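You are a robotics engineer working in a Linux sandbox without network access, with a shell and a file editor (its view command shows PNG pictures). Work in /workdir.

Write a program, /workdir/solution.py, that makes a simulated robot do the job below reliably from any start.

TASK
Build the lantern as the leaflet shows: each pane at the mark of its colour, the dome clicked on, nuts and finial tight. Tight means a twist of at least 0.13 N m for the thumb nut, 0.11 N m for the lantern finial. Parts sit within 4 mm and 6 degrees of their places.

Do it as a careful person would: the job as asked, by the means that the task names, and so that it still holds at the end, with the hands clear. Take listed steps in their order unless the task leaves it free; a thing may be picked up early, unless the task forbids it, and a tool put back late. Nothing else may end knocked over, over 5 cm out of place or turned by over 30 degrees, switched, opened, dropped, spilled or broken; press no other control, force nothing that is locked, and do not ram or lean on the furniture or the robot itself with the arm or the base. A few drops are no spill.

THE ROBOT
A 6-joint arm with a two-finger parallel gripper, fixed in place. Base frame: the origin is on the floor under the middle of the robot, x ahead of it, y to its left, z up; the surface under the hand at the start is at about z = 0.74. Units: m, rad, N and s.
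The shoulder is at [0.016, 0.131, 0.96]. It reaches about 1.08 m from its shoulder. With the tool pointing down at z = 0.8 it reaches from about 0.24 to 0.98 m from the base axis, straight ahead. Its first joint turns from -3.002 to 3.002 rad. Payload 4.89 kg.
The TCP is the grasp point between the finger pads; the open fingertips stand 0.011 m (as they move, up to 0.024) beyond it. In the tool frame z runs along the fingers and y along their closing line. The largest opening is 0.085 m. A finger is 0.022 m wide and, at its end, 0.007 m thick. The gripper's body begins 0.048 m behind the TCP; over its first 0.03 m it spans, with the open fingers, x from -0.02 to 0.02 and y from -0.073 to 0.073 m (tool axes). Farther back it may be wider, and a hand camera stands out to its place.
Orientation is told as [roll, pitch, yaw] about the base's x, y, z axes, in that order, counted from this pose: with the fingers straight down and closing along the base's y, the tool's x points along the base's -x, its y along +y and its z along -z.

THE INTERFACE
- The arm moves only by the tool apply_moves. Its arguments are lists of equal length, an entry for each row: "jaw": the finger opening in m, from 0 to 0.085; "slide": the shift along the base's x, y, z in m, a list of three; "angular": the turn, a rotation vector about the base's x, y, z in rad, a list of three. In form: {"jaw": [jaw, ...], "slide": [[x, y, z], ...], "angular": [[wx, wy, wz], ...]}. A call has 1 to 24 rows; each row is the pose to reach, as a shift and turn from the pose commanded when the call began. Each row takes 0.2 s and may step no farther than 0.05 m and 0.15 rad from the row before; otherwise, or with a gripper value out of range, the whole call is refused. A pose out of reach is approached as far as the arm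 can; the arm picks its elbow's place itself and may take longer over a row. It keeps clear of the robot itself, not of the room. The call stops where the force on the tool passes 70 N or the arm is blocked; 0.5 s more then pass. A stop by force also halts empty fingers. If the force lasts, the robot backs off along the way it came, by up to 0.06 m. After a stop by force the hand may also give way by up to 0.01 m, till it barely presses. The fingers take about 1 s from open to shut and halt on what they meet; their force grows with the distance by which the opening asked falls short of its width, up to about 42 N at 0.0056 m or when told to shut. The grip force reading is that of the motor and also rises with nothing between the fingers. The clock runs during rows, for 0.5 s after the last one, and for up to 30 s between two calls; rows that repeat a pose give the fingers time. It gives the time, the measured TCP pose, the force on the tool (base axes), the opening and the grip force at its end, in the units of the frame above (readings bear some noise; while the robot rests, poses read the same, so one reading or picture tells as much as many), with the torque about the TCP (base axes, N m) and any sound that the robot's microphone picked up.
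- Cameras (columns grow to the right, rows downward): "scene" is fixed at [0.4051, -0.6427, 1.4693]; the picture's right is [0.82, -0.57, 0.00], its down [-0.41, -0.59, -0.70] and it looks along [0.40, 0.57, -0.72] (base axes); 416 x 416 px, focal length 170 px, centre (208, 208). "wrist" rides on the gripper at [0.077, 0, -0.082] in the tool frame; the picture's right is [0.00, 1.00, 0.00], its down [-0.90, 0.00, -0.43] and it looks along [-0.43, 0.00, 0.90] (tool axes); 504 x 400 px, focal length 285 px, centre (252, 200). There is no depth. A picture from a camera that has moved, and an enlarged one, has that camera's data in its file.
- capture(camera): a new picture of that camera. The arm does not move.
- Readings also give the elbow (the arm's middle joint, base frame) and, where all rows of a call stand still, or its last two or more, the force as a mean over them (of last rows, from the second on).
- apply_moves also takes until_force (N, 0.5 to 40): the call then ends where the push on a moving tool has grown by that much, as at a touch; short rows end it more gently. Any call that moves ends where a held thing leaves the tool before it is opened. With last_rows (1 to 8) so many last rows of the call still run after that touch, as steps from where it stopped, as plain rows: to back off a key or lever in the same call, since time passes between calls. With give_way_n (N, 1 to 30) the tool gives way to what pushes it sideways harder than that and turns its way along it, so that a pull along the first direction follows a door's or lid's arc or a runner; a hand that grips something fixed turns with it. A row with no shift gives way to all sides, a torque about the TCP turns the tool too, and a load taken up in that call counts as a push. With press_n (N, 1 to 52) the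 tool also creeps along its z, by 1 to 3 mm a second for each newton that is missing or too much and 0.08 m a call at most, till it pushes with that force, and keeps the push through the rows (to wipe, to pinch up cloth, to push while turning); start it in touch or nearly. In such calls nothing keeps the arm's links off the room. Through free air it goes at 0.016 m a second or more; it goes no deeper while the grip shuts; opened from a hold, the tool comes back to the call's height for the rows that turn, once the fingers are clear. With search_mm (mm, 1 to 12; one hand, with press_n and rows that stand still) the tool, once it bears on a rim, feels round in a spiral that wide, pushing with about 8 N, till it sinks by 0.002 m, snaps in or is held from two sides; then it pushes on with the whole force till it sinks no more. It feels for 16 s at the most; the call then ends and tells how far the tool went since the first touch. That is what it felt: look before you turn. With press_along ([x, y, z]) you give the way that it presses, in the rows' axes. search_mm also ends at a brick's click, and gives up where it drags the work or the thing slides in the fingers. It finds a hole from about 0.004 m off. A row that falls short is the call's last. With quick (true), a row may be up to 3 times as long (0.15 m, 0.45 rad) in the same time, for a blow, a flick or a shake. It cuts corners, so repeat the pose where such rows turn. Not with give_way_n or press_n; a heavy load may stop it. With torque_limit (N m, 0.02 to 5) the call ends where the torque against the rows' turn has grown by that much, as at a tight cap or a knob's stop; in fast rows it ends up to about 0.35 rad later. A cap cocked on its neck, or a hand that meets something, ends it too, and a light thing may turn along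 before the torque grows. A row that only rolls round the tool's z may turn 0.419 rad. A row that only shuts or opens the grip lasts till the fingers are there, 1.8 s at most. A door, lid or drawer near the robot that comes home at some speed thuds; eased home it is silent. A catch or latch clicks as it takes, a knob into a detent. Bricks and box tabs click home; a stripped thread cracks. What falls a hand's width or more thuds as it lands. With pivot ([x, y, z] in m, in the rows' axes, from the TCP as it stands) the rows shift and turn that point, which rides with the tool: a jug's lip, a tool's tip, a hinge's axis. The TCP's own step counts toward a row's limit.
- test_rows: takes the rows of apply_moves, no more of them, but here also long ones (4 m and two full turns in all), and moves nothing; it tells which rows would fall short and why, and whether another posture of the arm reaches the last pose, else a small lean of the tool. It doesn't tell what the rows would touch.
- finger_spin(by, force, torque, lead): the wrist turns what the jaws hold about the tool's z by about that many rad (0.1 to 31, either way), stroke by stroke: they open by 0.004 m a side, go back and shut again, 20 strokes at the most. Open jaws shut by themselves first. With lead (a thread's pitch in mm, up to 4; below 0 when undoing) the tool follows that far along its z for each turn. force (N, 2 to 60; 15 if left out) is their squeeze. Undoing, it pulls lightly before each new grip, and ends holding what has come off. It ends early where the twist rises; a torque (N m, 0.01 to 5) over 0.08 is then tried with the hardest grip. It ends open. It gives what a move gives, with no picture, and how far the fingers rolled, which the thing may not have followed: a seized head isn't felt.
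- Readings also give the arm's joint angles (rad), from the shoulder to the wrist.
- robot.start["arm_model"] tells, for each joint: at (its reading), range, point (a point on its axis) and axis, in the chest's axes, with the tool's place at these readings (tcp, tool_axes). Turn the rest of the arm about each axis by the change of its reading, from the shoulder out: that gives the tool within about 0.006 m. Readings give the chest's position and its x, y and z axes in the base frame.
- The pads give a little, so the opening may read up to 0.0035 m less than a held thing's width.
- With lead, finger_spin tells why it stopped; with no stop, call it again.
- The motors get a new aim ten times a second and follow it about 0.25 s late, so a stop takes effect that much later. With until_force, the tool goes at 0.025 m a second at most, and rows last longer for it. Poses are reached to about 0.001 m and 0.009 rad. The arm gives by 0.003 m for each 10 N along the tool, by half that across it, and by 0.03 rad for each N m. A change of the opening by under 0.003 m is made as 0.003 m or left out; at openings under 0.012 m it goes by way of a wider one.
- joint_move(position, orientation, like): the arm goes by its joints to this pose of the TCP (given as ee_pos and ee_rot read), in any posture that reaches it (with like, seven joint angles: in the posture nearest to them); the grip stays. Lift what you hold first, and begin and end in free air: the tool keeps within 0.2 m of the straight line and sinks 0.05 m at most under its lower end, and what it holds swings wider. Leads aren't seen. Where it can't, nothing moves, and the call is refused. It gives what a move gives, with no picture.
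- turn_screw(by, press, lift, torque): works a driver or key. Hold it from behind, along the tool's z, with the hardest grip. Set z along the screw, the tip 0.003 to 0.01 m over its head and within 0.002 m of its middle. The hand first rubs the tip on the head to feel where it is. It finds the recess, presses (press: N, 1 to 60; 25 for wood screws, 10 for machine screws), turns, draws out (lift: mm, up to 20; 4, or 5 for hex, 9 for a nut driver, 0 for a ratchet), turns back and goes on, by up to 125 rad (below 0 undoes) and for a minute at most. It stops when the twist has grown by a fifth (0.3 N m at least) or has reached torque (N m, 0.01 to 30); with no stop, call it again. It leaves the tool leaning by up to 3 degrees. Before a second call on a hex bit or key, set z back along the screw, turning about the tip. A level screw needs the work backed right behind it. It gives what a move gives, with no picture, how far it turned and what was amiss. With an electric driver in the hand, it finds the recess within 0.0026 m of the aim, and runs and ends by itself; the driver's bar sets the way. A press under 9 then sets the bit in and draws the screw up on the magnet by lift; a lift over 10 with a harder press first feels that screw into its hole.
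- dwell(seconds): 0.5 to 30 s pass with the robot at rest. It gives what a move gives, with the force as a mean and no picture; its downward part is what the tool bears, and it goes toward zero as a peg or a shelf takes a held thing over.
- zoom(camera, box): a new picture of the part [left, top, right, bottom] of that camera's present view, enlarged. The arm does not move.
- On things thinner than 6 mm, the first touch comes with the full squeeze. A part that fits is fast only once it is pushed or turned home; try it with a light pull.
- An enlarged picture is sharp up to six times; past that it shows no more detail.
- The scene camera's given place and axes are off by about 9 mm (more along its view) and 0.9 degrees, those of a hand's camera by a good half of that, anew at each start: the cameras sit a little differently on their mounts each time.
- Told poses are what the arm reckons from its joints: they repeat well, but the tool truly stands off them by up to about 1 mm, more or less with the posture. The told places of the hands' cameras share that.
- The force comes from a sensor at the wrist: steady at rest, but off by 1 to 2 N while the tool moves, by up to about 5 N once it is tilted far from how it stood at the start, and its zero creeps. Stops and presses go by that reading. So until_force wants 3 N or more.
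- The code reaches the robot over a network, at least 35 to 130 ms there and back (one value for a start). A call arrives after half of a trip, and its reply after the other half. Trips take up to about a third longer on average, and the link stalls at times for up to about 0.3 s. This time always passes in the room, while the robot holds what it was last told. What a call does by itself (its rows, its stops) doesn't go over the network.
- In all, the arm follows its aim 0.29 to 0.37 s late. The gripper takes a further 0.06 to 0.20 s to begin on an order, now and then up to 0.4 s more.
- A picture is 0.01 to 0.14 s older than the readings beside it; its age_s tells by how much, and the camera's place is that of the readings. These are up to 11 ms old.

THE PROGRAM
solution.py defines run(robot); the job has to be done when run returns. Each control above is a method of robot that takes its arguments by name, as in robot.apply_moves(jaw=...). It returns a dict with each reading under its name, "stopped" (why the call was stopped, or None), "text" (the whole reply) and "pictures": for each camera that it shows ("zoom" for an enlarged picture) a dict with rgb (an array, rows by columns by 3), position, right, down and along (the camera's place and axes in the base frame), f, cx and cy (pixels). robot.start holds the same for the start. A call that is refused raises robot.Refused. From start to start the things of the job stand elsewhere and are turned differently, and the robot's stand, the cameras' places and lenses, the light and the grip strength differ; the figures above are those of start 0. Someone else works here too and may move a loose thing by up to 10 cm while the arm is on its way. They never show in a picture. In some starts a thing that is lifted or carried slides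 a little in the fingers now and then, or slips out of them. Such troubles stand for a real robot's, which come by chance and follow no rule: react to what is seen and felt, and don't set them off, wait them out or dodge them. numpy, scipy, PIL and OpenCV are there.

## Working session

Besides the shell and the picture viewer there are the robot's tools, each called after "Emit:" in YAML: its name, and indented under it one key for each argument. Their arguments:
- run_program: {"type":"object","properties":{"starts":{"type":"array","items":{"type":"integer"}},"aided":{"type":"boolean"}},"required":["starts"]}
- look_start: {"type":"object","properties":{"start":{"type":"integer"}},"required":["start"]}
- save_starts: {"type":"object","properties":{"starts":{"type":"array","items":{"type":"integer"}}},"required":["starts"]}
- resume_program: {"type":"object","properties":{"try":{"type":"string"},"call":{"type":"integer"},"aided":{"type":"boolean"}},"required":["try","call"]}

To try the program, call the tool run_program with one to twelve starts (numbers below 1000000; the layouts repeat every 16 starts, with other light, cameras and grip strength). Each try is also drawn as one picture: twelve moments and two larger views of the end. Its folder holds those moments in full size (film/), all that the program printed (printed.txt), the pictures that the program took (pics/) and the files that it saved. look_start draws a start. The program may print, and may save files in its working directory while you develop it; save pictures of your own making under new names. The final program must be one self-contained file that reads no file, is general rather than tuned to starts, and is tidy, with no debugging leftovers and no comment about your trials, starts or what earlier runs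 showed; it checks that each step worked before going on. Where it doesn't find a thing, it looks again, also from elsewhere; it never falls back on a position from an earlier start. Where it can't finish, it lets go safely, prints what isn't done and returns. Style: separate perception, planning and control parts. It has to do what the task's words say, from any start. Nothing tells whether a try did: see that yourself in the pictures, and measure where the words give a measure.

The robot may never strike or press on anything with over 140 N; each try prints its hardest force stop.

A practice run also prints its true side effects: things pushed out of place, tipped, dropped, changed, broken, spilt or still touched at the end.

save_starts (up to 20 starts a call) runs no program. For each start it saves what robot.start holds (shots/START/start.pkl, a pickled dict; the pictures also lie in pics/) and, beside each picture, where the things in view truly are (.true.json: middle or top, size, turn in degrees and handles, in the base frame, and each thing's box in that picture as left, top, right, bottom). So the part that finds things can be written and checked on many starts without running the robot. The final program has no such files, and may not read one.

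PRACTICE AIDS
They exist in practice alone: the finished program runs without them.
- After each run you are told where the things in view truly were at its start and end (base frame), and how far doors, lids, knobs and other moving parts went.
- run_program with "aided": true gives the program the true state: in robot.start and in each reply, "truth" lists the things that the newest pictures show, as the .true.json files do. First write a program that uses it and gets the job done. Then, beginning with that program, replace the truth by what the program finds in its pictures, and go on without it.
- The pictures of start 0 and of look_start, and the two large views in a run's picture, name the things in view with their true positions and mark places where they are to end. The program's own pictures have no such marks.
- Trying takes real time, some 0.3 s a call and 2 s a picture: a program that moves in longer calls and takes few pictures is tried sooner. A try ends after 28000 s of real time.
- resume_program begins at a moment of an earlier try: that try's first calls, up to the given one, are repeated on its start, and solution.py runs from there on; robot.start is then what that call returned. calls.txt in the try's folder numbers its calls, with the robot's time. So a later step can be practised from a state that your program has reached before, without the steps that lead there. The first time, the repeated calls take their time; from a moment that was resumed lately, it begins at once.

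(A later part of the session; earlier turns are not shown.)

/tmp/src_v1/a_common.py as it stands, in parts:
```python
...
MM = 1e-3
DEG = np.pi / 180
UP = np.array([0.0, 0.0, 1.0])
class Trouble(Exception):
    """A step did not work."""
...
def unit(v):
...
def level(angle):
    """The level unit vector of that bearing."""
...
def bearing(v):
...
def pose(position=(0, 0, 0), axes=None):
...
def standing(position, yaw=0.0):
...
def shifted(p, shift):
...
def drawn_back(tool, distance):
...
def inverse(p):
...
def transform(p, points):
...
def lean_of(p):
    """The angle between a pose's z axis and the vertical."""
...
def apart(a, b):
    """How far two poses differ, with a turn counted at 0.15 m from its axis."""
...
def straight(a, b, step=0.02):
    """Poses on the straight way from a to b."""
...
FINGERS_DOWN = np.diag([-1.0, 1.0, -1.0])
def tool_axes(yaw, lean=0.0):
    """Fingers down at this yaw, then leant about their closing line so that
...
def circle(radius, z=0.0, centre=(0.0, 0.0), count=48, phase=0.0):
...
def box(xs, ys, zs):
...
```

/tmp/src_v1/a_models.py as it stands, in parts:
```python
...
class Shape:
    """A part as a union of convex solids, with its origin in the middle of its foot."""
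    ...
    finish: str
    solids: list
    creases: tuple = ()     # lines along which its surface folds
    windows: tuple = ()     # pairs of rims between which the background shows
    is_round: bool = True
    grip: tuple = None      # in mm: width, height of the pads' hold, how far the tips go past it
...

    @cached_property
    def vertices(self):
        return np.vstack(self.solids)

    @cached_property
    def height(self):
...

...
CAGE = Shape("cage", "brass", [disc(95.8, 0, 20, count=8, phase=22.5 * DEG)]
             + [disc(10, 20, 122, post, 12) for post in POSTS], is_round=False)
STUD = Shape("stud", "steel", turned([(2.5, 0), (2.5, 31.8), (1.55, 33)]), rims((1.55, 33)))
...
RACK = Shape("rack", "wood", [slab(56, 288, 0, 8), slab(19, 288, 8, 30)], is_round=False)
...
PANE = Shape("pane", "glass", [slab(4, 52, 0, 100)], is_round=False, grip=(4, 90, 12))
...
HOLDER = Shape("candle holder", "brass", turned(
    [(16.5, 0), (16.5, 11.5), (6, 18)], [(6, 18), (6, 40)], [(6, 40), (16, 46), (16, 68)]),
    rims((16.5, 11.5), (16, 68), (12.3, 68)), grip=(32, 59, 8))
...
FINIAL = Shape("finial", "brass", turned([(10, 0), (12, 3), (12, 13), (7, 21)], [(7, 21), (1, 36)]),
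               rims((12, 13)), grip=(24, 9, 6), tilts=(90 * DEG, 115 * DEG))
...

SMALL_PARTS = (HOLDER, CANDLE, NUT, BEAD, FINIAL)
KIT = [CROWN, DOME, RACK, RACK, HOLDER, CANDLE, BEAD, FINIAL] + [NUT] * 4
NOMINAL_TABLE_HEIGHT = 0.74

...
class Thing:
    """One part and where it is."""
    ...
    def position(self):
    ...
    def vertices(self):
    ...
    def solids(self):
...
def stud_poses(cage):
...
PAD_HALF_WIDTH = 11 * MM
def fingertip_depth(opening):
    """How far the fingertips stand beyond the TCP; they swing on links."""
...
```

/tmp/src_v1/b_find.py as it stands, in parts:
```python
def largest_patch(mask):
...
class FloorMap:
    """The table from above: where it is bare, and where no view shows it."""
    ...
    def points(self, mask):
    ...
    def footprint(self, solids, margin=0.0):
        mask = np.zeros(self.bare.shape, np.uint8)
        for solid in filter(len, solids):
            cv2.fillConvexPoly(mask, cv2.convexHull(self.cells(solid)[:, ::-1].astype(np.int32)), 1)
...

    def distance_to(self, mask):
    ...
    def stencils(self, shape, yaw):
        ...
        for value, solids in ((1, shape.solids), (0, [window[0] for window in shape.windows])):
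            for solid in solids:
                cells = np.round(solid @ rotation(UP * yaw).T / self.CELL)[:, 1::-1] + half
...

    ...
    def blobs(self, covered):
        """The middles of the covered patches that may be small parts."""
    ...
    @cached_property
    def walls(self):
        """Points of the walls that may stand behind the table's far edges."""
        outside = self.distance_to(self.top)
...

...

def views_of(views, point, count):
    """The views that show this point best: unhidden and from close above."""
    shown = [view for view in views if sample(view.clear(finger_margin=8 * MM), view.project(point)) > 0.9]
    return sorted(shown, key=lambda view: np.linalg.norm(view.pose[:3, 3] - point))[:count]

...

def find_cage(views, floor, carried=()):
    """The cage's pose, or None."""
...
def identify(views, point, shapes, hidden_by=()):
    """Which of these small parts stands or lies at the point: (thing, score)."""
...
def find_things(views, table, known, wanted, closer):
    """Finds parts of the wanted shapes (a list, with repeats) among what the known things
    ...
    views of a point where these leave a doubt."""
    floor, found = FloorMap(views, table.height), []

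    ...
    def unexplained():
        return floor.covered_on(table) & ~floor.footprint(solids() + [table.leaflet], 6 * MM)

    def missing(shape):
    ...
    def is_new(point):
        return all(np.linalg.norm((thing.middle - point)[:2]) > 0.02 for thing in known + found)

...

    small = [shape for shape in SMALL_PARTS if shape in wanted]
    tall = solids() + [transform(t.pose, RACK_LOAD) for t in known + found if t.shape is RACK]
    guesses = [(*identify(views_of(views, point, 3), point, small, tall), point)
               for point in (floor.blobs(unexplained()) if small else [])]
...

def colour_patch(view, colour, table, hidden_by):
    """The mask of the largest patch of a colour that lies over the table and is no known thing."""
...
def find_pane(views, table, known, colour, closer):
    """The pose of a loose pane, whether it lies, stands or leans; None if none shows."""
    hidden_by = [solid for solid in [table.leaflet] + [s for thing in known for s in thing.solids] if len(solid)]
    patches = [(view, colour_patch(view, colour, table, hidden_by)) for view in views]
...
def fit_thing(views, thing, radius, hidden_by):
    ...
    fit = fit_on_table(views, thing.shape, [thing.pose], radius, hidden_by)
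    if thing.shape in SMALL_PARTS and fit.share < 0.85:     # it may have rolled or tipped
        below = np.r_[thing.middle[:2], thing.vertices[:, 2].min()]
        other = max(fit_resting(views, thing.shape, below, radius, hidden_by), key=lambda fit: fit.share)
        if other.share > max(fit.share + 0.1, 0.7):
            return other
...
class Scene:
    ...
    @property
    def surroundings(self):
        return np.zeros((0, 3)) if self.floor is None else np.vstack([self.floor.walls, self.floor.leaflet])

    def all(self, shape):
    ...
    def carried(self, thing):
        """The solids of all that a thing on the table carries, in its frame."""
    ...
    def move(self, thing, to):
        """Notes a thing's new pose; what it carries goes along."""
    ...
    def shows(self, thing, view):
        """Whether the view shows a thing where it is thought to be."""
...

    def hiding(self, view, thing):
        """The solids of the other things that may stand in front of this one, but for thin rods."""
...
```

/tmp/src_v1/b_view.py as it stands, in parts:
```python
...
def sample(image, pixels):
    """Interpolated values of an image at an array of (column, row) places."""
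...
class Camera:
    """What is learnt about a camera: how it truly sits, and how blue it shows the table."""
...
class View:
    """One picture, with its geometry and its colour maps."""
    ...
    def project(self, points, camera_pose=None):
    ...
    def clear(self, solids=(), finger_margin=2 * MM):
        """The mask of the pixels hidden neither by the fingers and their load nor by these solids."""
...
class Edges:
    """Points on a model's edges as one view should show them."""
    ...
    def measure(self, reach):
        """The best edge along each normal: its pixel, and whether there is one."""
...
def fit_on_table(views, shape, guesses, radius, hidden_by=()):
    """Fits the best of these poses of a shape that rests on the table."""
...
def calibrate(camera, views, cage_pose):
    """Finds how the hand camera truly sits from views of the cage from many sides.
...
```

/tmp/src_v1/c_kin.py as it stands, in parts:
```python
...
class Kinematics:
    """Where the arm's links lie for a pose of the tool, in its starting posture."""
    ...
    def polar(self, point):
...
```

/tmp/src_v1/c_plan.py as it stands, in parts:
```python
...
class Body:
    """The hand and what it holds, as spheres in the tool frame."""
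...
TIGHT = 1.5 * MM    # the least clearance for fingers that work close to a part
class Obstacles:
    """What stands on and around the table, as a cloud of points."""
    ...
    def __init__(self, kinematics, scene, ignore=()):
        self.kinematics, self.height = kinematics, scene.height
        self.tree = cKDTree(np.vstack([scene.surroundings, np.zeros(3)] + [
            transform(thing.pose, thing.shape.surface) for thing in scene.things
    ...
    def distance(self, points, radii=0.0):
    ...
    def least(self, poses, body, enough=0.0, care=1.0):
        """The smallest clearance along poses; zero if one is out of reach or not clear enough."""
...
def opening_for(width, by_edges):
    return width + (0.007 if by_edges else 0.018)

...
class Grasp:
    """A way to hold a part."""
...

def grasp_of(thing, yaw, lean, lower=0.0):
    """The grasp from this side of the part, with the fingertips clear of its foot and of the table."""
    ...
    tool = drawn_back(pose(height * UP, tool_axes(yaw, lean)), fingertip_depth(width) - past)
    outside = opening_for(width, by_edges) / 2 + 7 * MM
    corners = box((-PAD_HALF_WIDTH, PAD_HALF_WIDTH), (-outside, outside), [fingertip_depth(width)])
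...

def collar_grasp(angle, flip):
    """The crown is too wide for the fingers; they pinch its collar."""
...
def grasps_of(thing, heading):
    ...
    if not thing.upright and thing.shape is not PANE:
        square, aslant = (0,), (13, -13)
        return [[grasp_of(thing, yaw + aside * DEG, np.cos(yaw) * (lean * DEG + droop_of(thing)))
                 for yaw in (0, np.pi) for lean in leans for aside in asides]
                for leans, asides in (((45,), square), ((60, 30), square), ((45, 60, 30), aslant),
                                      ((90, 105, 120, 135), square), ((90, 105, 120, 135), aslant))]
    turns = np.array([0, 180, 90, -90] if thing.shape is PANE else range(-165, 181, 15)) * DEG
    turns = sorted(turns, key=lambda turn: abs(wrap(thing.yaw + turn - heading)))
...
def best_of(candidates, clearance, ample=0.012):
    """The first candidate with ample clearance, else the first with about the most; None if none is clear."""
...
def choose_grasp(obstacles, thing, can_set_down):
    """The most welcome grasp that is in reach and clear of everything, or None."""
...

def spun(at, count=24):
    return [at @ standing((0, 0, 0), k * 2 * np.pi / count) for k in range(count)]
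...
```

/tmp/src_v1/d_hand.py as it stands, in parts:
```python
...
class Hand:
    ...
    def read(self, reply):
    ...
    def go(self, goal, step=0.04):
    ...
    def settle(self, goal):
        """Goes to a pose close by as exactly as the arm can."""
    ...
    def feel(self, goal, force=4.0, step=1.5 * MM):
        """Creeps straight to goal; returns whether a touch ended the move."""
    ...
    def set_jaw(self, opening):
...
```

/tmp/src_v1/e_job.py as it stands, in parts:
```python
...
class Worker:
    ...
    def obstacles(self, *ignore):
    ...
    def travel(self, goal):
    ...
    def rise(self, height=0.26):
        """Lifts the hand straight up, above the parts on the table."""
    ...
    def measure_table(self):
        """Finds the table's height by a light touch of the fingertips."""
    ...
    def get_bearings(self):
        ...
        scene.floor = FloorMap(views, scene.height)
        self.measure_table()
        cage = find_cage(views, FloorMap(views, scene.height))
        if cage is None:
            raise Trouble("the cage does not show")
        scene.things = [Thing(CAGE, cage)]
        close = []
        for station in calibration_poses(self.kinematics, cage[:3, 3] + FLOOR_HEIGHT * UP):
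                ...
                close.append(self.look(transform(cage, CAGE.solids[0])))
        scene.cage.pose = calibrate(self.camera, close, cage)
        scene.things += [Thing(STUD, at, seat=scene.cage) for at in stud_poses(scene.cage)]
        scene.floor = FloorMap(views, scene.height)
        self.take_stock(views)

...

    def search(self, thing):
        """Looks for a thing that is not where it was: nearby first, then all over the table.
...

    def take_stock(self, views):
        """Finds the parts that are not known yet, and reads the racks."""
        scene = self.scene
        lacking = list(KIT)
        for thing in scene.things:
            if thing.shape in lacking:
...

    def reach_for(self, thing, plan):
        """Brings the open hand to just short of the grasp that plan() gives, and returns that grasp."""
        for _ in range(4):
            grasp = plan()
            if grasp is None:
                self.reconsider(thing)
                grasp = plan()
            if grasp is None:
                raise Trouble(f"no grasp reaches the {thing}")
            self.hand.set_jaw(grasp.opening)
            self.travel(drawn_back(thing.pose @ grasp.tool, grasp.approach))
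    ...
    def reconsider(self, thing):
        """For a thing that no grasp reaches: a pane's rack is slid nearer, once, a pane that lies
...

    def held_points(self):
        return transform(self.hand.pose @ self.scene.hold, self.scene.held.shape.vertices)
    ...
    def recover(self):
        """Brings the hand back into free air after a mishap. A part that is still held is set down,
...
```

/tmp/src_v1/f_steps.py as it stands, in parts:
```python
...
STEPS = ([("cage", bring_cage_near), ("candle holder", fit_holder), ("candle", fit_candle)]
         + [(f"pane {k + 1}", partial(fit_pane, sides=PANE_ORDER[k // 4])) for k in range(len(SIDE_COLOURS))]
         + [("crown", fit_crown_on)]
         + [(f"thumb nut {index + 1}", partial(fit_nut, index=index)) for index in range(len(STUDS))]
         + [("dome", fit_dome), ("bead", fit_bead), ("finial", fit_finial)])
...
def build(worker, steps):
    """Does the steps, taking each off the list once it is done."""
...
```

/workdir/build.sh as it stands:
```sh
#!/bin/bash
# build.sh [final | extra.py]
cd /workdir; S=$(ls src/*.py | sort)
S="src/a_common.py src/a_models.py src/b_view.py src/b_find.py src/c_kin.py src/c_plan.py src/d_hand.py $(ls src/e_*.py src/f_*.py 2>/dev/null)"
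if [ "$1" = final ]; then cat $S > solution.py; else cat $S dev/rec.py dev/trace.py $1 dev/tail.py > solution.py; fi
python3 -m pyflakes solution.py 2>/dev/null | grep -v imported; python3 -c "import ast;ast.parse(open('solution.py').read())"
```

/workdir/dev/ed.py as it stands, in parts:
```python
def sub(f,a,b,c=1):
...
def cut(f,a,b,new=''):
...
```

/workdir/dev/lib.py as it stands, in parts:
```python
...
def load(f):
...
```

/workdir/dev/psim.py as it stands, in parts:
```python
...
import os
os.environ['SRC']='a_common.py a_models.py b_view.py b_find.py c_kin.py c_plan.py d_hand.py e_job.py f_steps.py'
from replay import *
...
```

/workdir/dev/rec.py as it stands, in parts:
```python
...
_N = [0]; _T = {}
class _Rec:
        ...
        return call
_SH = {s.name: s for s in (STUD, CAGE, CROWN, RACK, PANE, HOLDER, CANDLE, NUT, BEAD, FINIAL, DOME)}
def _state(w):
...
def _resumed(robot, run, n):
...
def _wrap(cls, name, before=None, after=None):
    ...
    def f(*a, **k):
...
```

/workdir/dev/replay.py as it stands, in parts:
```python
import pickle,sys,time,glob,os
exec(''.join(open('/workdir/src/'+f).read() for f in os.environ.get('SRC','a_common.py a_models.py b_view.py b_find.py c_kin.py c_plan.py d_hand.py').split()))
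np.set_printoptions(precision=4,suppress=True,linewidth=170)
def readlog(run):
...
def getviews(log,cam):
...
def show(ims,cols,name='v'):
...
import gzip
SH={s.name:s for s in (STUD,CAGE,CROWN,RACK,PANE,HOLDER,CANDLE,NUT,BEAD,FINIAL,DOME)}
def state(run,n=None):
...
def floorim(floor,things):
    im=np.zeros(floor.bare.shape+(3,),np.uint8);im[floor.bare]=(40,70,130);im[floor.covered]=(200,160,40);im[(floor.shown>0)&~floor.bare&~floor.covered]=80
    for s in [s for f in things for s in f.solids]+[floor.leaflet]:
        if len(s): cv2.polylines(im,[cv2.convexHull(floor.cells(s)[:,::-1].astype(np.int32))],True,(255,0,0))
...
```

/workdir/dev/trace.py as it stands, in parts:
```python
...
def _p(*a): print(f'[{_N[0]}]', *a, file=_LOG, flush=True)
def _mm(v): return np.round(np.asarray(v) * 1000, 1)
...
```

View /workdir/dev/v.png

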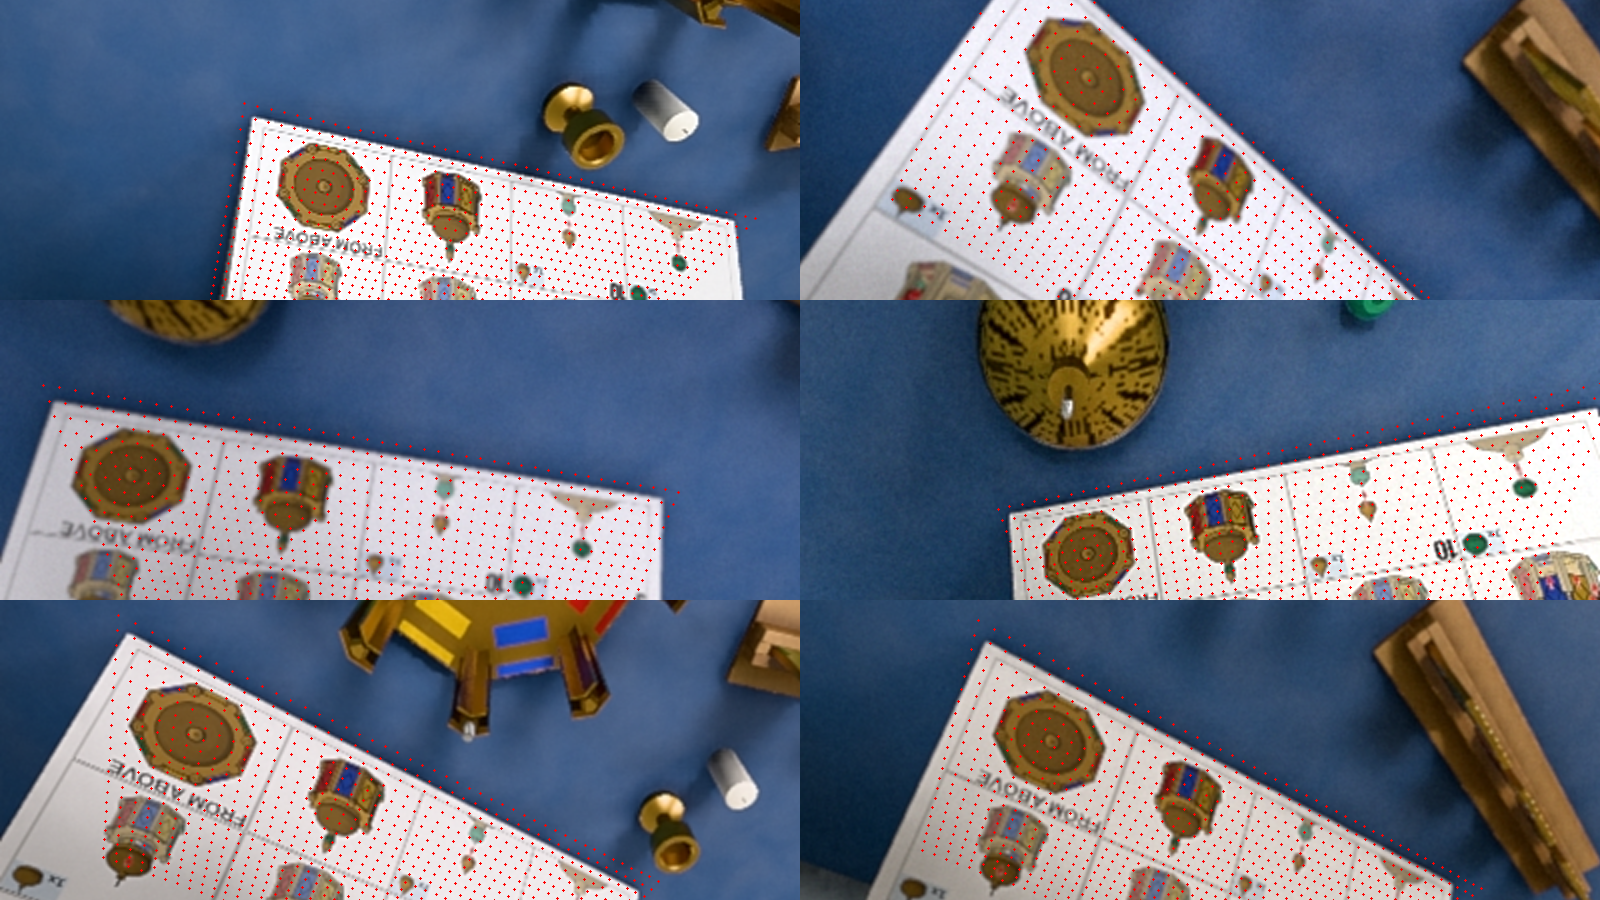

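```bash
cd /workdir/dev; cat > t32.py <<'EOF'
from replay import *
from scipy.optimize import least_squares
ims=[]
for run in sys.argv[1:]:
    log=readlog(run); ns=sorted(int(f.split('_')[-1][:-4]) for f in glob.glob(f'/workdir/runs/{run}/state_*.pkl'))
    cam,sc=state(run,ns[1]); V=[v for v in getviews(log,cam) if v.n<ns[1] and v.name=='capture']
    sc.floor.__dict__.pop('leaflet',None); L=sc.floor.leaflet
    foot=L[L[:,2]<sc.height+0.001]; d=foot[1]-foot[0]; yaw=bearing(d)-np.pi/2
    loc=transform(inverse(standing(sc.height*UP,yaw)),foot); c=transform(standing(sc.height*UP,yaw),[loc[:,0].min()+0.008,(loc[:,1].min()+loc[:,1].max())/2,0])
    x=np.array([c[0],c[1],yaw,np.ptp(loc[:,1])/2-0.008,0.9,0.002])
    def model(x):
        F=standing([x[0],x[1],sc.height],x[2]); u=np.array([np.cos(x[4]),0,np.sin(x[4])]); out=[]
        for a,b in (([0,-x[3],x[5]],[0,x[3],x[5]]),([0,x[3],x[5]],np.array([0,x[3],x[5]])+0.15*u),(np.array([0,-x[3],x[5]])+0.15*u,[0,-x[3],x[5]])):
            out.append(transform(F,np.linspace(a,b,40)))
        return out,transform(F,0.1*u)
    for reach in (25,15,8,4,2):
        M=[]
        for v in V:
            lines,mid=model(x); cl=v.clear()
            if transform(inverse(v.pose),mid)[2]<0.1: continue
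            for k,l in enumerate(lines):
                p=v.project(l); n=unit((p[-1]-p[0])[::-1]*[1,-1]); n=n*np.sign(n@(p[0]-v.project(mid)))
                ok=sample(cl,p)>0.9
                if ok.sum()<3: continue
                e=Edges(v,l,np.tile(n,(40,1)),("steel","table")); px,f=e.measure(reach); M.append((v,k,px,n,f&ok))
        def res(x):
            lines,_=model(x); return np.concatenate([((v.project(lines[k])-px)@n)[f] for v,k,px,n,f in M])
        x=least_squares(res,x,loss='cauchy',f_scale=max(reach/4,0.5),x_scale=[1,1,5,1,5,1]).x
    print(run,x, np.degrees(x[4]),len(res(x)),np.median(abs(res(x))))
    lines,mid=model(x)
    for v in views_of(V,mid,5)[0:5:2]:
        im=v.rgb.copy()
        F=standing([x[0],x[1],sc.height],x[2]); u=np.array([np.cos(x[4]),0,np.sin(x[4])])
        tops=transform(F,[np.array([0,s*x[3],x[5]])+t*u for s in(1,-1) for t in (0.2,0.25,0.3)])
        for p in v.project(np.vstack(lines+[tops])): cv2.circle(im,tuple((p-.5).round().astype(int).tolist()),1,(255,0,0),-1)
        ims.append(im)
show(ims[:6],3)
EOF
python3 t32.py 049_start96 049_start99 049_start101 049_start103 049_start105 049_start107 049_start108 049_start111
```

```text
049_start96 [ 0.9481  0.3341 -0.0506  0.2104  1.0508  0.004 ] 60.2089667205192 336 0.1456616533430808
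049_start99 [ 0.8131  0.4941 -0.2048  0.2108  1.0486  0.0044] 60.078735380977236 374 0.08982989472780956
049_start101 [0.9399 0.0671 0.0193 0.211  1.0519 0.0043] 60.269365576551955 397 0.14824932297962837
049_start103 [ 0.9566 -0.0161  0.0136  0.2107  1.0492  0.004 ] 60.11430935910058 404 0.11989080552169681
049_start105 [0.8749 0.3978 0.0023 0.2105 1.0518 0.0043] 60.26605926686597 430 0.09672981906602751
049_start107 [0.8576 0.4985 0.0017 0.2106 1.05   0.0039] 60.15923770540731 396 0.07009980304096841
049_start108 [0.6176 0.708  0.7427 0.2104 1.0506 0.0045] 60.19506002451114 431 0.1683470456801051
049_start111 [ 0.9501  0.525  -0.0974  0.2106  1.0479  0.0041] 60.03927713831017 270 0.08258470741742965
```

View /workdir/dev/v.png

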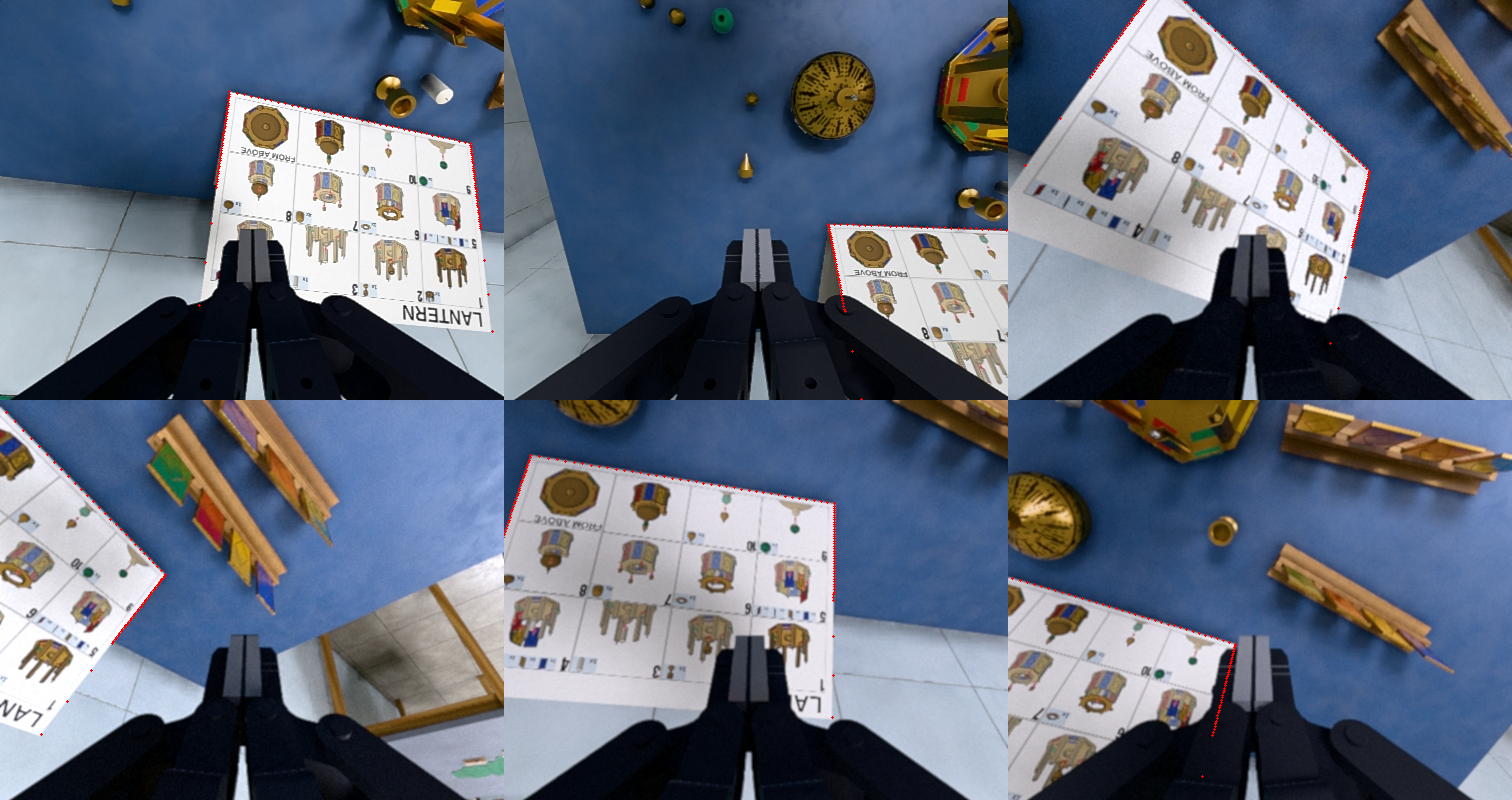

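```bash
cd /workdir/dev; cat ed.py; grep -n "leaflet" ../src/*.py *.py | grep -v "^t3[12]" | cut -c1-170; python3 - <<'EOF'
from ed import *
sub('a_models.py','''

SMALL_PARTS =''','''# The leaflet is an A3 sheet that leans back by 60 degrees on its stand.
LEAFLET = Shape("leaflet", "paper", [np.vstack([
    box((-80, 80), (-210.5, 210.5), (0, 4)), box((69, 80), (-210.5, 210.5), [262])]) * MM], is_round=False)

SMALL_PARTS =''')
cut('b_find.py','''
    @cached_property
    def leaflet(self):''','''

def views_of(''','''
    def leaflet_pose(self):
        """Roughly where the leaflet stands, or None. It is the largest thing there, and its
        front edge is straight."""
        filled = self.top & ~self.open_space & (self.shown > 0)
        core = largest_patch(self.distance_to(~filled) > 0.055)
        if core.sum() * self.CELL ** 2 < 0.012:
            return None
        paper = filled & (self.distance_to(core) < 0.08)
        rim = self.points(paper & (self.distance_to(self.open_space) < 0.012))
        middle, lines = self.points(paper).mean(axis=0), []
        for angle in bearing(middle) + np.arange(-60, 60, 1.5) * DEG:
            counts, borders = np.histogram(rim @ level(angle), np.arange(0, middle @ level(angle), 0.012))
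            lines.append((counts.max(), angle, borders[counts.argmax()] + 0.006))
        _, angle, offset = max(lines)
        front = standing(offset * level(angle) + self.height * UP, angle)
        local = transform(inverse(front), self.points(paper))
        ends = np.percentile(local[local[:, 0] < 0.06, 1], [0, 100])
        return front @ pose([-LEAFLET.vertices[:, 0].min(), ends.mean(), 0])
''')
sub('b_find.py','''def find_cage(views''','''def find_leaflet(views, floor):
    """A list with the leaflet, if it shows."""
    guess = floor.leaflet_pose()
    if guess is None:
        return []
    fit = fit_on_table(views_of(views, transform(guess, [-0.09, 0, 0]), 6), LEAFLET, [guess], 0.03)
    return [Thing(LEAFLET, fit.pose)]


def find_cage(views''')
sub('b_find.py','floor.footprint(solids() + [table.leaflet], 6 * MM)','floor.footprint(solids(), 6 * MM)')
sub('b_find.py','''[solid for solid in [table.leaflet] + [s for thing in known for s in thing.solids] if len(solid)]''','''[solid for thing in known for solid in thing.solids]''')
sub('b_find.py','''    def surroundings(self):
        return np.zeros((0, 3)) if self.floor is None else np.vstack([self.floor.walls, self.floor.leaflet])''','''    def walls(self):
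        return np.zeros((0, 3)) if self.floor is None else self.floor.walls''')
sub('c_plan.py','scene.surroundings','scene.walls')
sub('b_find.py','for solid in filter(len, solids):','for solid in solids:')
sub('e_job.py','''        self.measure_table()
        cage = find_cage(views, FloorMap(views, scene.height))
        if cage is None:
            raise Trouble("the cage does not show")
        scene.things = [Thing(CAGE, cage)]
''','''        scene.things = find_leaflet(views, scene.floor)
        self.measure_table()
        cage = find_cage(views, FloorMap(views, scene.height))
        if cage is None:
            raise Trouble("the cage does not show")
        scene.things.append(Thing(CAGE, cage))
''')
sub('e_job.py','''        scene.cage.pose = calibrate(self.camera, close, cage)
        scene.things += [Thing(STUD, at, seat=scene.cage) for at in stud_poses(scene.cage)]
        scene.floor = FloorMap(views, scene.height)
''','''        cage = Thing(CAGE, calibrate(self.camera, close, cage))
        scene.floor = FloorMap(views, scene.height)
        studs = [Thing(STUD, at, seat=cage) for at in stud_poses(cage)]
        scene.things = [cage, *studs, *find_leaflet(views, scene.floor)]
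''')
EOF
sed -i 's/SH={s.name:s for s in (STUD,/SH={s.name:s for s in (LEAFLET,STUD,/; s/+\[floor.leaflet\]//' replay.py; sed -i 's/_SH = {s.name: s for s in (STUD,/_SH = {s.name: s for s in (LEAFLET, STUD,/' rec.py
cat > t31.py <<'EOF'
from replay import *
ims=[]
for run in sys.argv[1:]:
    log=readlog(run); ns=sorted(int(f.split('_')[-1][:-4]) for f in glob.glob(f'/workdir/runs/{run}/state_*.pkl'))
    cam,sc=state(run,ns[1]); V=[v for v in getviews(log,cam) if v.n<ns[1] and v.name=='capture']
    t=time.time(); g=sc.floor.leaflet_pose(); L=find_leaflet(V,sc.floor)[0]; t=time.time()-t
    near=views_of(V, transform(g, [-0.09, 0, 0]), 6)
    fit=fit_on_table(near, LEAFLET, [L.pose], 0.004)
    c0=Camera(); c0.table_blueness=cam.table_blueness; V0=[v for v in getviews(log,c0) if v.n<ns[1] and v.name=='capture']
    L0=find_leaflet(V0,FloorMap(V0,0.74))[0]
    print(run,transform(L.pose,[-0.08,0,0]),'%.4f'%L.yaw,'rough',np.round((inverse(L.pose)@g)[:2,3]*1000),'%.2f %d'%(fit.share,fit.count),len(near),'uncal',np.round((inverse(L.pose)@L0.pose)[:2,3]*1000),'%.1fs'%t)
EOF
python3 t31.py $(ls ../runs | grep -E "^(049|041|040)")
```

```text
def sub(f,a,b,c=1):
    p='/workdir/src/'+f; s=open(p).read(); assert a in s,(f,a); open(p,'w').write(s.replace(a,b,c))
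def cut(f,a,b,new=''):
    p='/workdir/src/'+f; s=open(p).read(); i=s.index(a); j=s.index(b,i) if b else len(s); open(p,'w').write(s[:i]+new+s[j:])
../src/a_common.py:1:"""Builds the lantern as its leaflet shows: candle holder, candle, eight panes,
../src/b_find.py:139:    def leaflet(self):
../src/b_find.py:140:        """Points that fill the leaflet's stand, the largest thing there: a wedge behind its
../src/b_find.py:251:        return floor.covered_on(table) & ~floor.footprint(solids() + [table.leaflet], 6 * MM)
../src/b_find.py:363:    hidden_by = [solid for solid in [table.leaflet] + [s for thing in known for s in thing.solids] if len(solid)]
../src/b_find.py:438:        return np.zeros((0, 3)) if self.floor is None else np.vstack([self.floor.walls, self.floor.leaflet])
../src/f_steps.py:6:PANE_ORDER = ((3, 2, 1, 0), (7, 6, 5, 4))      # the sides of the leaflet's two steps
psim.py:48:    for k in ('walls','leaflet','top','inside','covered'): sc.floor.__dict__.pop(k,None)
rec.py:29:    for k in ('walls', 'leaflet', 'top', 'inside', 'covered'): sc.floor.__dict__.pop(k, None)
replay.py:50:    for s in [s for f in things for s in f.solids]+[floor.leaflet]:
t14.py:6:    for k in ('walls','leaflet','top','inside','covered'): sc.floor.__dict__.pop(k,None)
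t26.py:6:hid=[s for s in [table.leaflet]+[s for t in known for s in t.solids] if len(s)]Traceback (most recent call last):
  File "/workdir/dev/t31.py", line 10, in <module>
    L0=find_leaflet(V0,FloorMap(V0,0.74))[0]
       ~~~~~~~~~~~~^^^^^^^^^^^^^^^^^^^^^^
  File "<string>", line 957, in find_leaflet
  File "<string>", line 925, in leaflet_pose
    val = self.func(instance)
  File "<string>", line 858, in top
  File "<string>", line 844, in footprint
cv2.error: OpenCV(4.12.0) /io/opencv/modules/imgproc/src/drawing.cpp:2404: error: (-215:Assertion failed) points.checkVector(2, CV_32S) >= 0 in function 'fillConvexPoly'
```

```bash
cd /workdir/dev; python3 - <<'EOF'
from ed import *
sub('b_find.py','''        for solid in solids:
            cv2.fillConvexPoly(mask, cv2.convexHull(self.cells''','''        for solid in filter(len, solids):
            cv2.fillConvexPoly(mask, cv2.convexHull(self.cells''')
EOF
python3 t31.py $(ls ../runs | grep -E "^(049|041)")
```

```text
041_start81 [0.913  0.2981 0.74  ] -0.0184 rough [ 3. -1.] 0.76 336 4 uncal [5. 7.] 0.1s
041_start82 [0.5684 0.7909 0.7397] 0.8196 rough [ 2. -0.] 0.75 285 4 uncal [-1. -1.] 0.1s
041_start84 [0.925  0.2862 0.7397] 0.0035 rough [1. 1.] 0.78 324 4 uncal [ 6. -7.] 0.1s
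041_start86 [0.9025 0.4139 0.7398] -0.0013 rough [2. 2.] 0.74 292 4 uncal [-1. 14.] 0.1s
041_start88 [1.0005 0.3795 0.7405] 0.0264 rough [-4.  4.] 0.81 236 4 uncal [-1.  5.] 0.1s
041_start90 [0.8183 0.3455 0.7407] 0.0070 rough [ 2. -1.] 0.75 447 5 uncal [ 5. -5.] 0.1s
041_start93 [0.909  0.3374 0.7393] 0.0098 rough [-2.  1.] 0.83 308 4 uncal [-5.  0.] 0.1s
041_start94 [0.5958 0.7188 0.7397] 0.8018 rough [-1.  2.] 0.76 390 5 uncal [2. 7.] 0.1s
049_start101 [0.942  0.0685 0.7404] 0.0195 rough [-1. -2.] 0.71 378 5 uncal [-6. -5.] 0.1s
049_start103 [ 0.9587 -0.0163  0.7401] 0.0132 rough [-3.  2.] 0.84 319 4 uncal [ 5. -1.] 0.1s
049_start105 [0.8768 0.3977 0.7398] 0.0018 rough [-4.  2.] 0.81 428 5 uncal [ 7. 11.] 0.1s
049_start107 [0.8596 0.4982 0.7399] 0.0028 rough [-2.  9.] 0.72 356 4 uncal [-4. -1.] 0.1s
049_start108 [0.6197 0.7091 0.74  ] 0.7426 rough [-3. -0.] 0.64 377 5 uncal [8. 7.] 0.1s
049_start111 [0.9525 0.525  0.7404] -0.0995 rough [ 1. 11.] 0.71 233 3 uncal [ 5. -0.] 0.1s
049_start96 [0.9507 0.3364 0.7399] -0.0509 rough [1. 2.] 0.79 269 4 uncal [ 1. -3.] 0.1s
049_start99 [0.8142 0.4936 0.7394] -0.2055 rough [4. 9.] 0.73 348 4 uncal [-0. -6.] 0.1s
```

```bash
cd /workdir/dev; python3 - <<'EOF'
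from ed import *
cut('a_models.py','LEAFLET = Shape(','\nSMALL_PARTS','''LEAFLET = Shape("leaflet", "paper", [np.vstack(
    [box((front, 80), (-210.5, 210.5), [z]) for front, z in ((-73, 0), (-80, 4), (69, 262))]) * MM], is_round=False)
''')
# strays
sub('b_find.py','''    def hiding(self, view, thing):''','''    def strays(self, views):
        """The small parts on the table that are not where these views should show them."""
        def is_gone(thing):
            near = views_of(views, thing.middle, 3)
            return bool(near) and fit_on_table(near, thing.shape, [thing.pose], 3 * MM,
                                               self.hiding(near[0], thing)).share < 0.6

        return [thing for thing in self.things
                if thing.shape in SMALL_PARTS and not thing.seat and thing is not self.held and is_gone(thing)]

    def hiding(self, view, thing):''')
cut('b_find.py','''    guesses = [(*identify(views_of(views, point, 3)''','''def colour_patch''','''    for _ in range(2):      # of two parts that touch, one may show only once the other is known
        small = list(filter(missing, SMALL_PARTS))
        points = [point for point in (floor.blobs(unexplained()) if small else [])
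                  if all(np.linalg.norm(point - other) > 5 * MM for other in tried)]
        tried += points
        guesses = [(*identify(views_of(views, point, 3), point, small, tall), point) for point in points]
        for thing, score, point in sorted(guesses, key=lambda guess: -guess[1]):
            if score > 0.1 and any(map(missing, small)) and is_new(thing.middle):
                if score < 0.7 or not missing(thing.shape):
                    thing, score = identify(closer(point), point, list(filter(missing, small)), tall)
                if score > 0.55 and is_new(thing.middle):
                    found.append(thing)
    return found


''')
sub('b_find.py','''    small = [shape for shape in SMALL_PARTS if shape in wanted]
''','')
sub('b_find.py','floor, found = FloorMap(views, table.height), []','floor, found, tried = FloorMap(views, table.height), [], []')
sub('b_find.py','[:2]) > 0.02 for thing in known + found)','[:2]) > 0.016 for thing in known + found)')
cut('e_job.py','''    def search(self, thing):''','''    def take_stock''','''    def locate(self, thing, views):
        """Looks in these views for a thing, and for small parts that were knocked off their places.
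        Returns the thing's pose, or None."""
        scene = self.scene
        lost = [thing] + [other for other in scene.strays(views) if other is not thing]
        known = [other for other in scene.things if other is not scene.held and other.root not in lost]
        at = None
        for new in find_things(views, scene.floor, known, [other.shape for other in lost], self.close_views):
            old = next(other for other in lost if other.shape is new.shape)
            lost.remove(old)
            if old is thing:
                at = new.pose
            else:
                old.pose = new.pose
                known.append(old)
        if thing.shape is CAGE:
            return find_cage(views, FloorMap(views, scene.height), scene.carried(thing))
        if thing.shape is PANE:
            return find_pane(views, scene.floor, known, thing.colour, self.pane_views)
        return at

    def search(self, thing):
        """Looks for a thing that is not where it was: nearby first, then all over the table.
        If it is not found it is forgotten."""
        scene = self.scene
        thing = thing.root
        self.rise()
        nearby = self.pane_views if thing.shape is PANE else self.views_around
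        for look_round in (partial(nearby, np.r_[thing.position[:2], scene.height], 0.2), self.survey):
            found = self.locate(thing, look_round())
            if found is not None:
                if thing.shape in (CAGE, RACK):
                    found = min(spun(found, 2), key=lambda at: apart(at, thing.pose))
                scene.move(thing, found)
                return
        if thing.shape is not CAGE:
            scene.things = [other for other in scene.things if other.root is not thing]
        raise Trouble(f"the {thing} is nowhere to be seen")

''')
sub('e_job.py','''        lacking = list(KIT)
''','''        lacking, strays = list(KIT), scene.strays(views)
        scene.things = [thing for thing in scene.things if thing not in strays]
''')
EOF
cat > t33.py <<'EOF'
from replay import *
run='049_start96'; log=readlog(run); cam,sc=state(run,54); V=getviews(log,cam)
sc.things+=find_leaflet([v for v in V if v.n<54 and v.name=='capture'],sc.floor); print(transform(sc.things[-1].pose,[-0.08,0,0]))
for name,views in (('near',[v for v in V if v.n in (74,76,78)]),('survey',[v for v in V if 79<v.n<101])):
    t=time.time(); lost=sc.strays(views); print(name,[str(s) for s in lost],time.time()-t)
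    known=[o for o in sc.things if o not in lost]
    def closer(p): print('  closer',p); return views_of(views,p,3)
    t=time.time()
    for f in find_things(views,sc.floor,known,[o.shape for o in lost],closer): print(' ',f,f.middle,f.pose[:3,2])
    print(time.time()-t)
EOF
python3 t33.py
```

```text
[0.9484 0.3352 0.7399]
near ['candle', 'candle holder'] 0.05423855781555176
  candle [0.9347 0.4614 0.7502] [ 0.2443 -0.9697  0.    ]
  candle holder [0.8642 0.4097 0.7564] [-0.316   0.9487  0.    ]
0.9188370704650879
survey ['candle', 'candle holder', 'finial'] 0.17102551460266113
  closer [1.119  0.138  0.7399]
  closer [ 0.84   -0.018   0.7399]
  candle [0.9348 0.4616 0.7502] [ 0.2468 -0.9691  0.    ]
  candle holder [0.8637 0.4096 0.7564] [-0.3211  0.947   0.    ]
  finial [ 0.8301 -0.015   0.7519] [-1.     -0.0006  0.    ]
2.3366105556488037
```

```bash
cd /workdir/dev; python3 - <<'EOF'
from ed import *
sub('b_find.py','''    if thing.shape in SMALL_PARTS and fit.share < 0.85:     # it may have rolled or tipped
''','''    if thing.shape in SMALL_PARTS and (fit.share < 0.85 or not thing.upright):     # it may rest otherwise
''')
sub('b_find.py','''        if other.share > max(fit.share + 0.1, 0.7):''','''        if other.share > max(fit.share + (0.1 if thing.upright else 0.03), 0.7):''')
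sub('c_plan.py','''    return width + (0.007 if by_edges else 0.018)''','''    return min(width + (0.007 if by_edges else 0.018), 0.085)''')
cut('c_plan.py','''    outside = opening_for(width, by_edges) / 2''','''def collar_grasp''','''    corners = fingertip_corners(width, by_edges)
    tool = shifted(tool, UP * max(0.0, 1.5 * MM - transform(tool, corners)[:, 2].min()))
    approach = thing.shape.height - height - lower + past + 0.022
    return Grasp(off_the_table(thing, tool, corners), width, abs(lean), approach, lean == 0 and not by_edges, by_edges)


def end_grasp(thing, side, lean, past):
    """The grasp that spans a lying part from end to end; it serves to lay the part elsewhere."""
    width = thing.shape.height
    tips = pose(thing.middle, tool_axes(bearing(thing.pose[:3, 2]) + side * np.pi / 2, lean))
    tool = inverse(thing.pose) @ drawn_back(tips, fingertip_depth(width) - past)
    return Grasp(off_the_table(thing, tool, fingertip_corners(width, False)), width, np.pi / 2, 0.05, False)


''')
sub('c_plan.py','''def grasp_of(thing''','''def fingertip_corners(width, by_edges):
    outside = opening_for(width, by_edges) / 2 + 7 * MM
    return box((-PAD_HALF_WIDTH, PAD_HALF_WIDTH), (-outside, outside), [fingertip_depth(width)])


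def off_the_table(thing, tool, corners):
    """A tool pose in a thing's frame, raised till these corners of the tool clear the table."""
    above_table = transform(thing.pose @ tool, corners)[:, 2].min() - thing.vertices[:, 2].min()
    return shifted(tool, thing.pose[2, :3] * max(0.0, 0.8 * MM - above_table))


def grasp_of(thing''')
sub('c_plan.py','''        square, aslant = (0,), (13, -13)
''','''        square, aslant = (0,), (13, -13)
        by_ends = [[end_grasp(thing, side, lean * DEG, past * MM) for lean in (0, 20, 35, 50) for side in (1, -1)]
                   for past in (8, 3) if abs(thing.pose[2, 2]) < 0.1]
''')
sub('c_plan.py','''((90, 105, 120, 135), aslant))]
''','''((90, 105, 120, 135), aslant))] + by_ends
''')
sub('c_plan.py','''def spun(at, count=24):''','''def choose_stroke(obstacles, thing):
    """For a part that is wedged in: a pose in which the shut fingertips rest on it with their edge,
    and the shift that draws it into the open. None if there is no such stroke."""
    def gain(shift):
        gaps = [obstacles.distance(surface + share * shift) for share in (0.0, 0.2, 0.4, 0.7, 1.0)]
        nearer = kinematics.polar(middle)[0] - kinematics.polar(middle + shift)[0]
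        is_clear = min(gaps) > min(gaps[0], 6 * MM) - MM
        return is_clear * (gaps[-1] - gaps[0] + 0.15 * nearer - 0.1 * np.linalg.norm(shift))

    def clearance(tool):
        return obstacles.least([shifted(tool, s) for s in (0.05 * UP, 0.02 * UP, 0 * UP, shift / 2, shift)], body, TIGHT)

    kinematics, middle, body = obstacles.kinematics, thing.middle, Body(0.0)
    surface = transform(thing.pose, thing.shape.surface)
    top = surface[surface[:, 2] > surface[:, 2].max() - MM]
    touch = top[np.linalg.norm(top - middle, axis=1).argmin()]
    lengths = (0.03, 0.06, 0.1) if thing.shape is PANE else (0.03,)
    shifts = sorted((length * level(a * DEG) for length in lengths for a in range(0, 360, 15)), key=gain)
    for shift in filter(lambda shift: gain(shift) > 0, shifts[:-7:-1]):
        tips = [pose(touch, tool_axes(bearing(-shift) + turn * DEG, lean * DEG))
                for lean in (0, 15, 30, 45, 60) for turn in (0, 30, -30, 60, -60, 90, -90, 180)]
        tool = best_of([p @ pose([0.8 * -PAD_HALF_WIDTH, 0, -fingertip_depth(0)]) for p in tips], clearance, 5 * MM)
        if tool is not None:
            return tool, shift
    return None


def spun(at, count=24):''')
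sub('e_job.py','''            grasp = plan()
            if grasp is None:
                self.reconsider(thing)
                grasp = plan()
            if grasp is None:
                raise Trouble(f"no grasp reaches the {thing}")
''','''            grasp = self.find_grasp(thing, plan)
''')
sub('e_job.py','''    def reach_for(self, thing, plan):''','''    def find_grasp(self, thing, plan):
        """The grasp that plan() gives, if need be once the thing has been made easier to get at."""
        for remedy in (self.reconsider, self.draw_out) * 3:
            grasp = plan()
            if grasp:
                return grasp
            remedy(thing)
        raise Trouble(f"no grasp reaches the {thing}")

    def reach_for(self, thing, plan):''')
sub('e_job.py','''    def held_points(self):''','''    def draw_out(self, thing):
        """Rests the fingertips on a small part or pane that is wedged in, and draws it into the open."""
        hand = self.hand
        is_loose = thing.shape in SMALL_PARTS + (PANE,) and not thing.seat
        stroke = choose_stroke(self.obstacles(thing), thing) if is_loose else None
        if stroke is None:
            raise Trouble(f"no grasp reaches the {thing}")
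        tool, shift = stroke
        hand.set_jaw(0.0)
        self.travel(shifted(tool, 0.02 * UP))
        hand.settle(shifted(tool, 8 * MM * UP))
        if hand.feel(shifted(tool, -6 * MM * UP), step=0.8 * MM):
            hand.feel(shifted(hand.pose, shift), 15.0, 3 * MM)
        hand.go(shifted(hand.pose, 0.03 * UP), 0.012)
        self.search(thing)

    def held_points(self):''')
EOF
python3 - <<'EOF'
from replay import *
p=tool_axes(0,0.5); print(p[:,0],p[:,2])
EOF
cat > t34.py <<'EOF'
from replay import *
run='049_start96'; log=readlog(run); cam,sc=state(run,54); V=getviews(log,cam); K=Kinematics(log[0][3])
sc.things+=find_leaflet([v for v in V if v.n<54 and v.name=='capture'],sc.floor)
print([(str(t),t.middle,t.pose[:3,2]) for t in sc.all(FINIAL)])
views=[v for v in V if v.n in (74,76,78)]; lost=sc.strays(views); sc.things=[o for o in sc.things if o not in lost]
F=find_things(views,sc.floor,sc.things,[o.shape for o in lost],lambda p:views); sc.things+=F
for f in F:
    O=Obstacles(K,sc,[f]); t=time.time(); g=choose_grasp(O,f,lambda g:True); print(f,g and (g.width,g.lean,(f.pose@g.tool)[:3,2:].T),time.time()-t)
    t=time.time(); s=choose_stroke(O,f); print(' stroke',s and (s[0][:3,2:].T,s[1]),time.time()-t)
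EOF
python3 t34.py
```

```text
[-0.8776  0.     -0.4794] [ 0.4794  0.     -0.8776]
[('finial', array([ 0.8309, -0.0158,  0.7519]), array([-0.9988,  0.0491,  0.    ]))]
candle (np.float64(0.058), 1.5707963267948966, array([[ 0.3317,  0.0836, -0.9397],
       [ 0.9293,  0.4601,  0.7654]])) 0.06596946716308594
 stroke (array([[ 0.25  ,  0.433 , -0.866 ],
       [ 0.9318,  0.4582,  0.7853]]), array([-0.026, -0.015,  0.   ])) 0.06277942657470703
candle holder (np.float64(0.032), np.float64(1.0471975511965976), array([[ 0.3428, -0.4128, -0.8438],
       [ 0.8511,  0.4396,  0.7728]])) 0.02722311019897461
 stroke None 0.11020445823669434
```

```bash
cd /workdir/dev; python3 - <<'EOF'
from ed import *
sub('b_find.py','self.hiding(near[0], thing)).share < 0.6','self.hiding(near[0], thing)).share < 0.45')
EOF
python3 t33.py | grep -v closer; cat >> trace.py <<'EOF'
_wrap(None, 'choose_stroke', after=lambda r, o, t: _p('  STROKE', t, r and (_mm(r[1]), round(lean_of(r[0] @ pose(axes=FINGERS_DOWN)) / DEG))))
_wrap(Scene, 'strays', after=lambda r, s, v: r and _p('  STRAYS', [str(t) for t in r]))
def _add_leaflet(w, run):
    f, V = open(f'/workdir/runs/{run}/log.pkl', 'rb'), []
    while len(V) < 60:
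        try: n, name, kw, r = _pk.load(f)
        except Exception: break
        if name == 'capture' and n < 45: V.append(View(r['pictures']['wrist'], w.camera, 0.0))
        if n > 45: break
    w.scene.things += find_leaflet(V, w.scene.floor)
EOF
cat > x9.py <<'EOF'
def run(robot):
    now = robot.start
    worker = _resumed(robot, '049_start96', 54); _add_leaflet(worker, '049_start96')
    worker.hand.jaw = 0.0; worker.hand.read(now); _N[0] = 66
    holder = worker.scene.all(HOLDER)[0]
    worker.grasp = grasp_of(holder, 0, 0); worker.scene.held, worker.scene.hold = holder, inverse(worker.grasp.tool)
    worker.recover()
    build(worker, list(STEPS[1:3]))
EOF
cd ..; ./build.sh dev/x9.py
```

```text
[0.9484 0.3352 0.7399]
near ['candle', 'candle holder'] 0.04711008071899414
  candle [0.9347 0.4614 0.7502] [ 0.2443 -0.9697  0.    ]
  candle holder [0.8642 0.4097 0.7564] [-0.316   0.9487  0.    ]
0.8238937854766846
survey ['candle', 'candle holder'] 0.1510622501373291
  candle [0.9348 0.4616 0.7502] [ 0.2468 -0.9691  0.    ]
  candle holder [0.8637 0.4096 0.7564] [-0.3211  0.947   0.    ]
1.2306241989135742
```

Emit:
resume_program:
  try: "049_start96"
  call: 66

```text
start 96: the program ran to its end; ended at 145 s after 13 calls; force stops 0; side effects: none; picture: runs/050_start96/film.png
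truly, at the start (base frame, m): lantern cage middle [0.722, 0.36, 0.807], turned -88.0 degrees; lantern pane middle [0.506, 0.696, 0.798], turned 11.0 degrees; lantern pane middle [0.52, 0.626, 0.798], turned 11.0 degrees; lantern pane middle [0.533, 0.555, 0.798], turned 11.0 degrees; lantern pane middle [0.547, 0.484, 0.798], turned 11.0 degrees; lantern pane middle [0.78, 0.747, 0.798], turned 21.0 degrees; lantern pane middle [0.806, 0.68, 0.798], turned 21.0 degrees; lantern pane middle [0.833, 0.613, 0.798], turned 21.0 degrees; lantern pane middle [0.859, 0.546, 0.798], turned 21.0 degrees; candle holder middle [0.892, 0.349, 0.774], turned 17.0 degrees; short candle middle [0.875, 0.405, 0.769], turned -165.0 degrees; lantern crown middle [0.452, 0.228, 0.75], turned 19.0 degrees; lantern bead middle [0.633, -0.043, 0.752], turned -38.0 degrees; thumb nut middle [0.564, 0.049, 0.751], turned 30.0 degrees; thumb nut middle [0.606, -0.144, 0.751], turned -13.0 degrees; thumb nut middle [0.733, -0.006, 0.751], turned 25.0 degrees
truly, at the end (base frame, m): lantern cage middle [0.722, 0.36, 0.807], turned -88.0 degrees; lantern pane middle [0.506, 0.696, 0.798], turned 11.0 degrees; lantern pane middle [0.52, 0.626, 0.798], turned 11.0 degrees; lantern pane middle [0.533, 0.555, 0.798], turned 11.0 degrees; lantern pane middle [0.547, 0.484, 0.798], turned 11.0 degrees; lantern pane middle [0.78, 0.747, 0.798], turned 21.0 degrees; lantern pane middle [0.806, 0.68, 0.798], turned 21.0 degrees; lantern pane middle [0.833, 0.613, 0.798], turned 21.0 degrees; lantern pane middle [0.859, 0.546, 0.798], turned 21.0 degrees; candle holder middle [0.865, 0.409, 0.756], turned 18.0 degrees; short candle middle [0.935, 0.463, 0.75], turned -166.0 degrees; lantern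 crown middle [0.452, 0.228, 0.75], turned 19.0 degrees; lantern bead middle [0.633, -0.043, 0.752], turned -38.0 degrees; thumb nut middle [0.564, 0.049, 0.751], turned 30.0 degrees; thumb nut middle [0.733, -0.006, 0.751], turned 25.0 degrees; lantern dome middle [0.733, 0.107, 0.804], turned -123.0 degrees
exception
```

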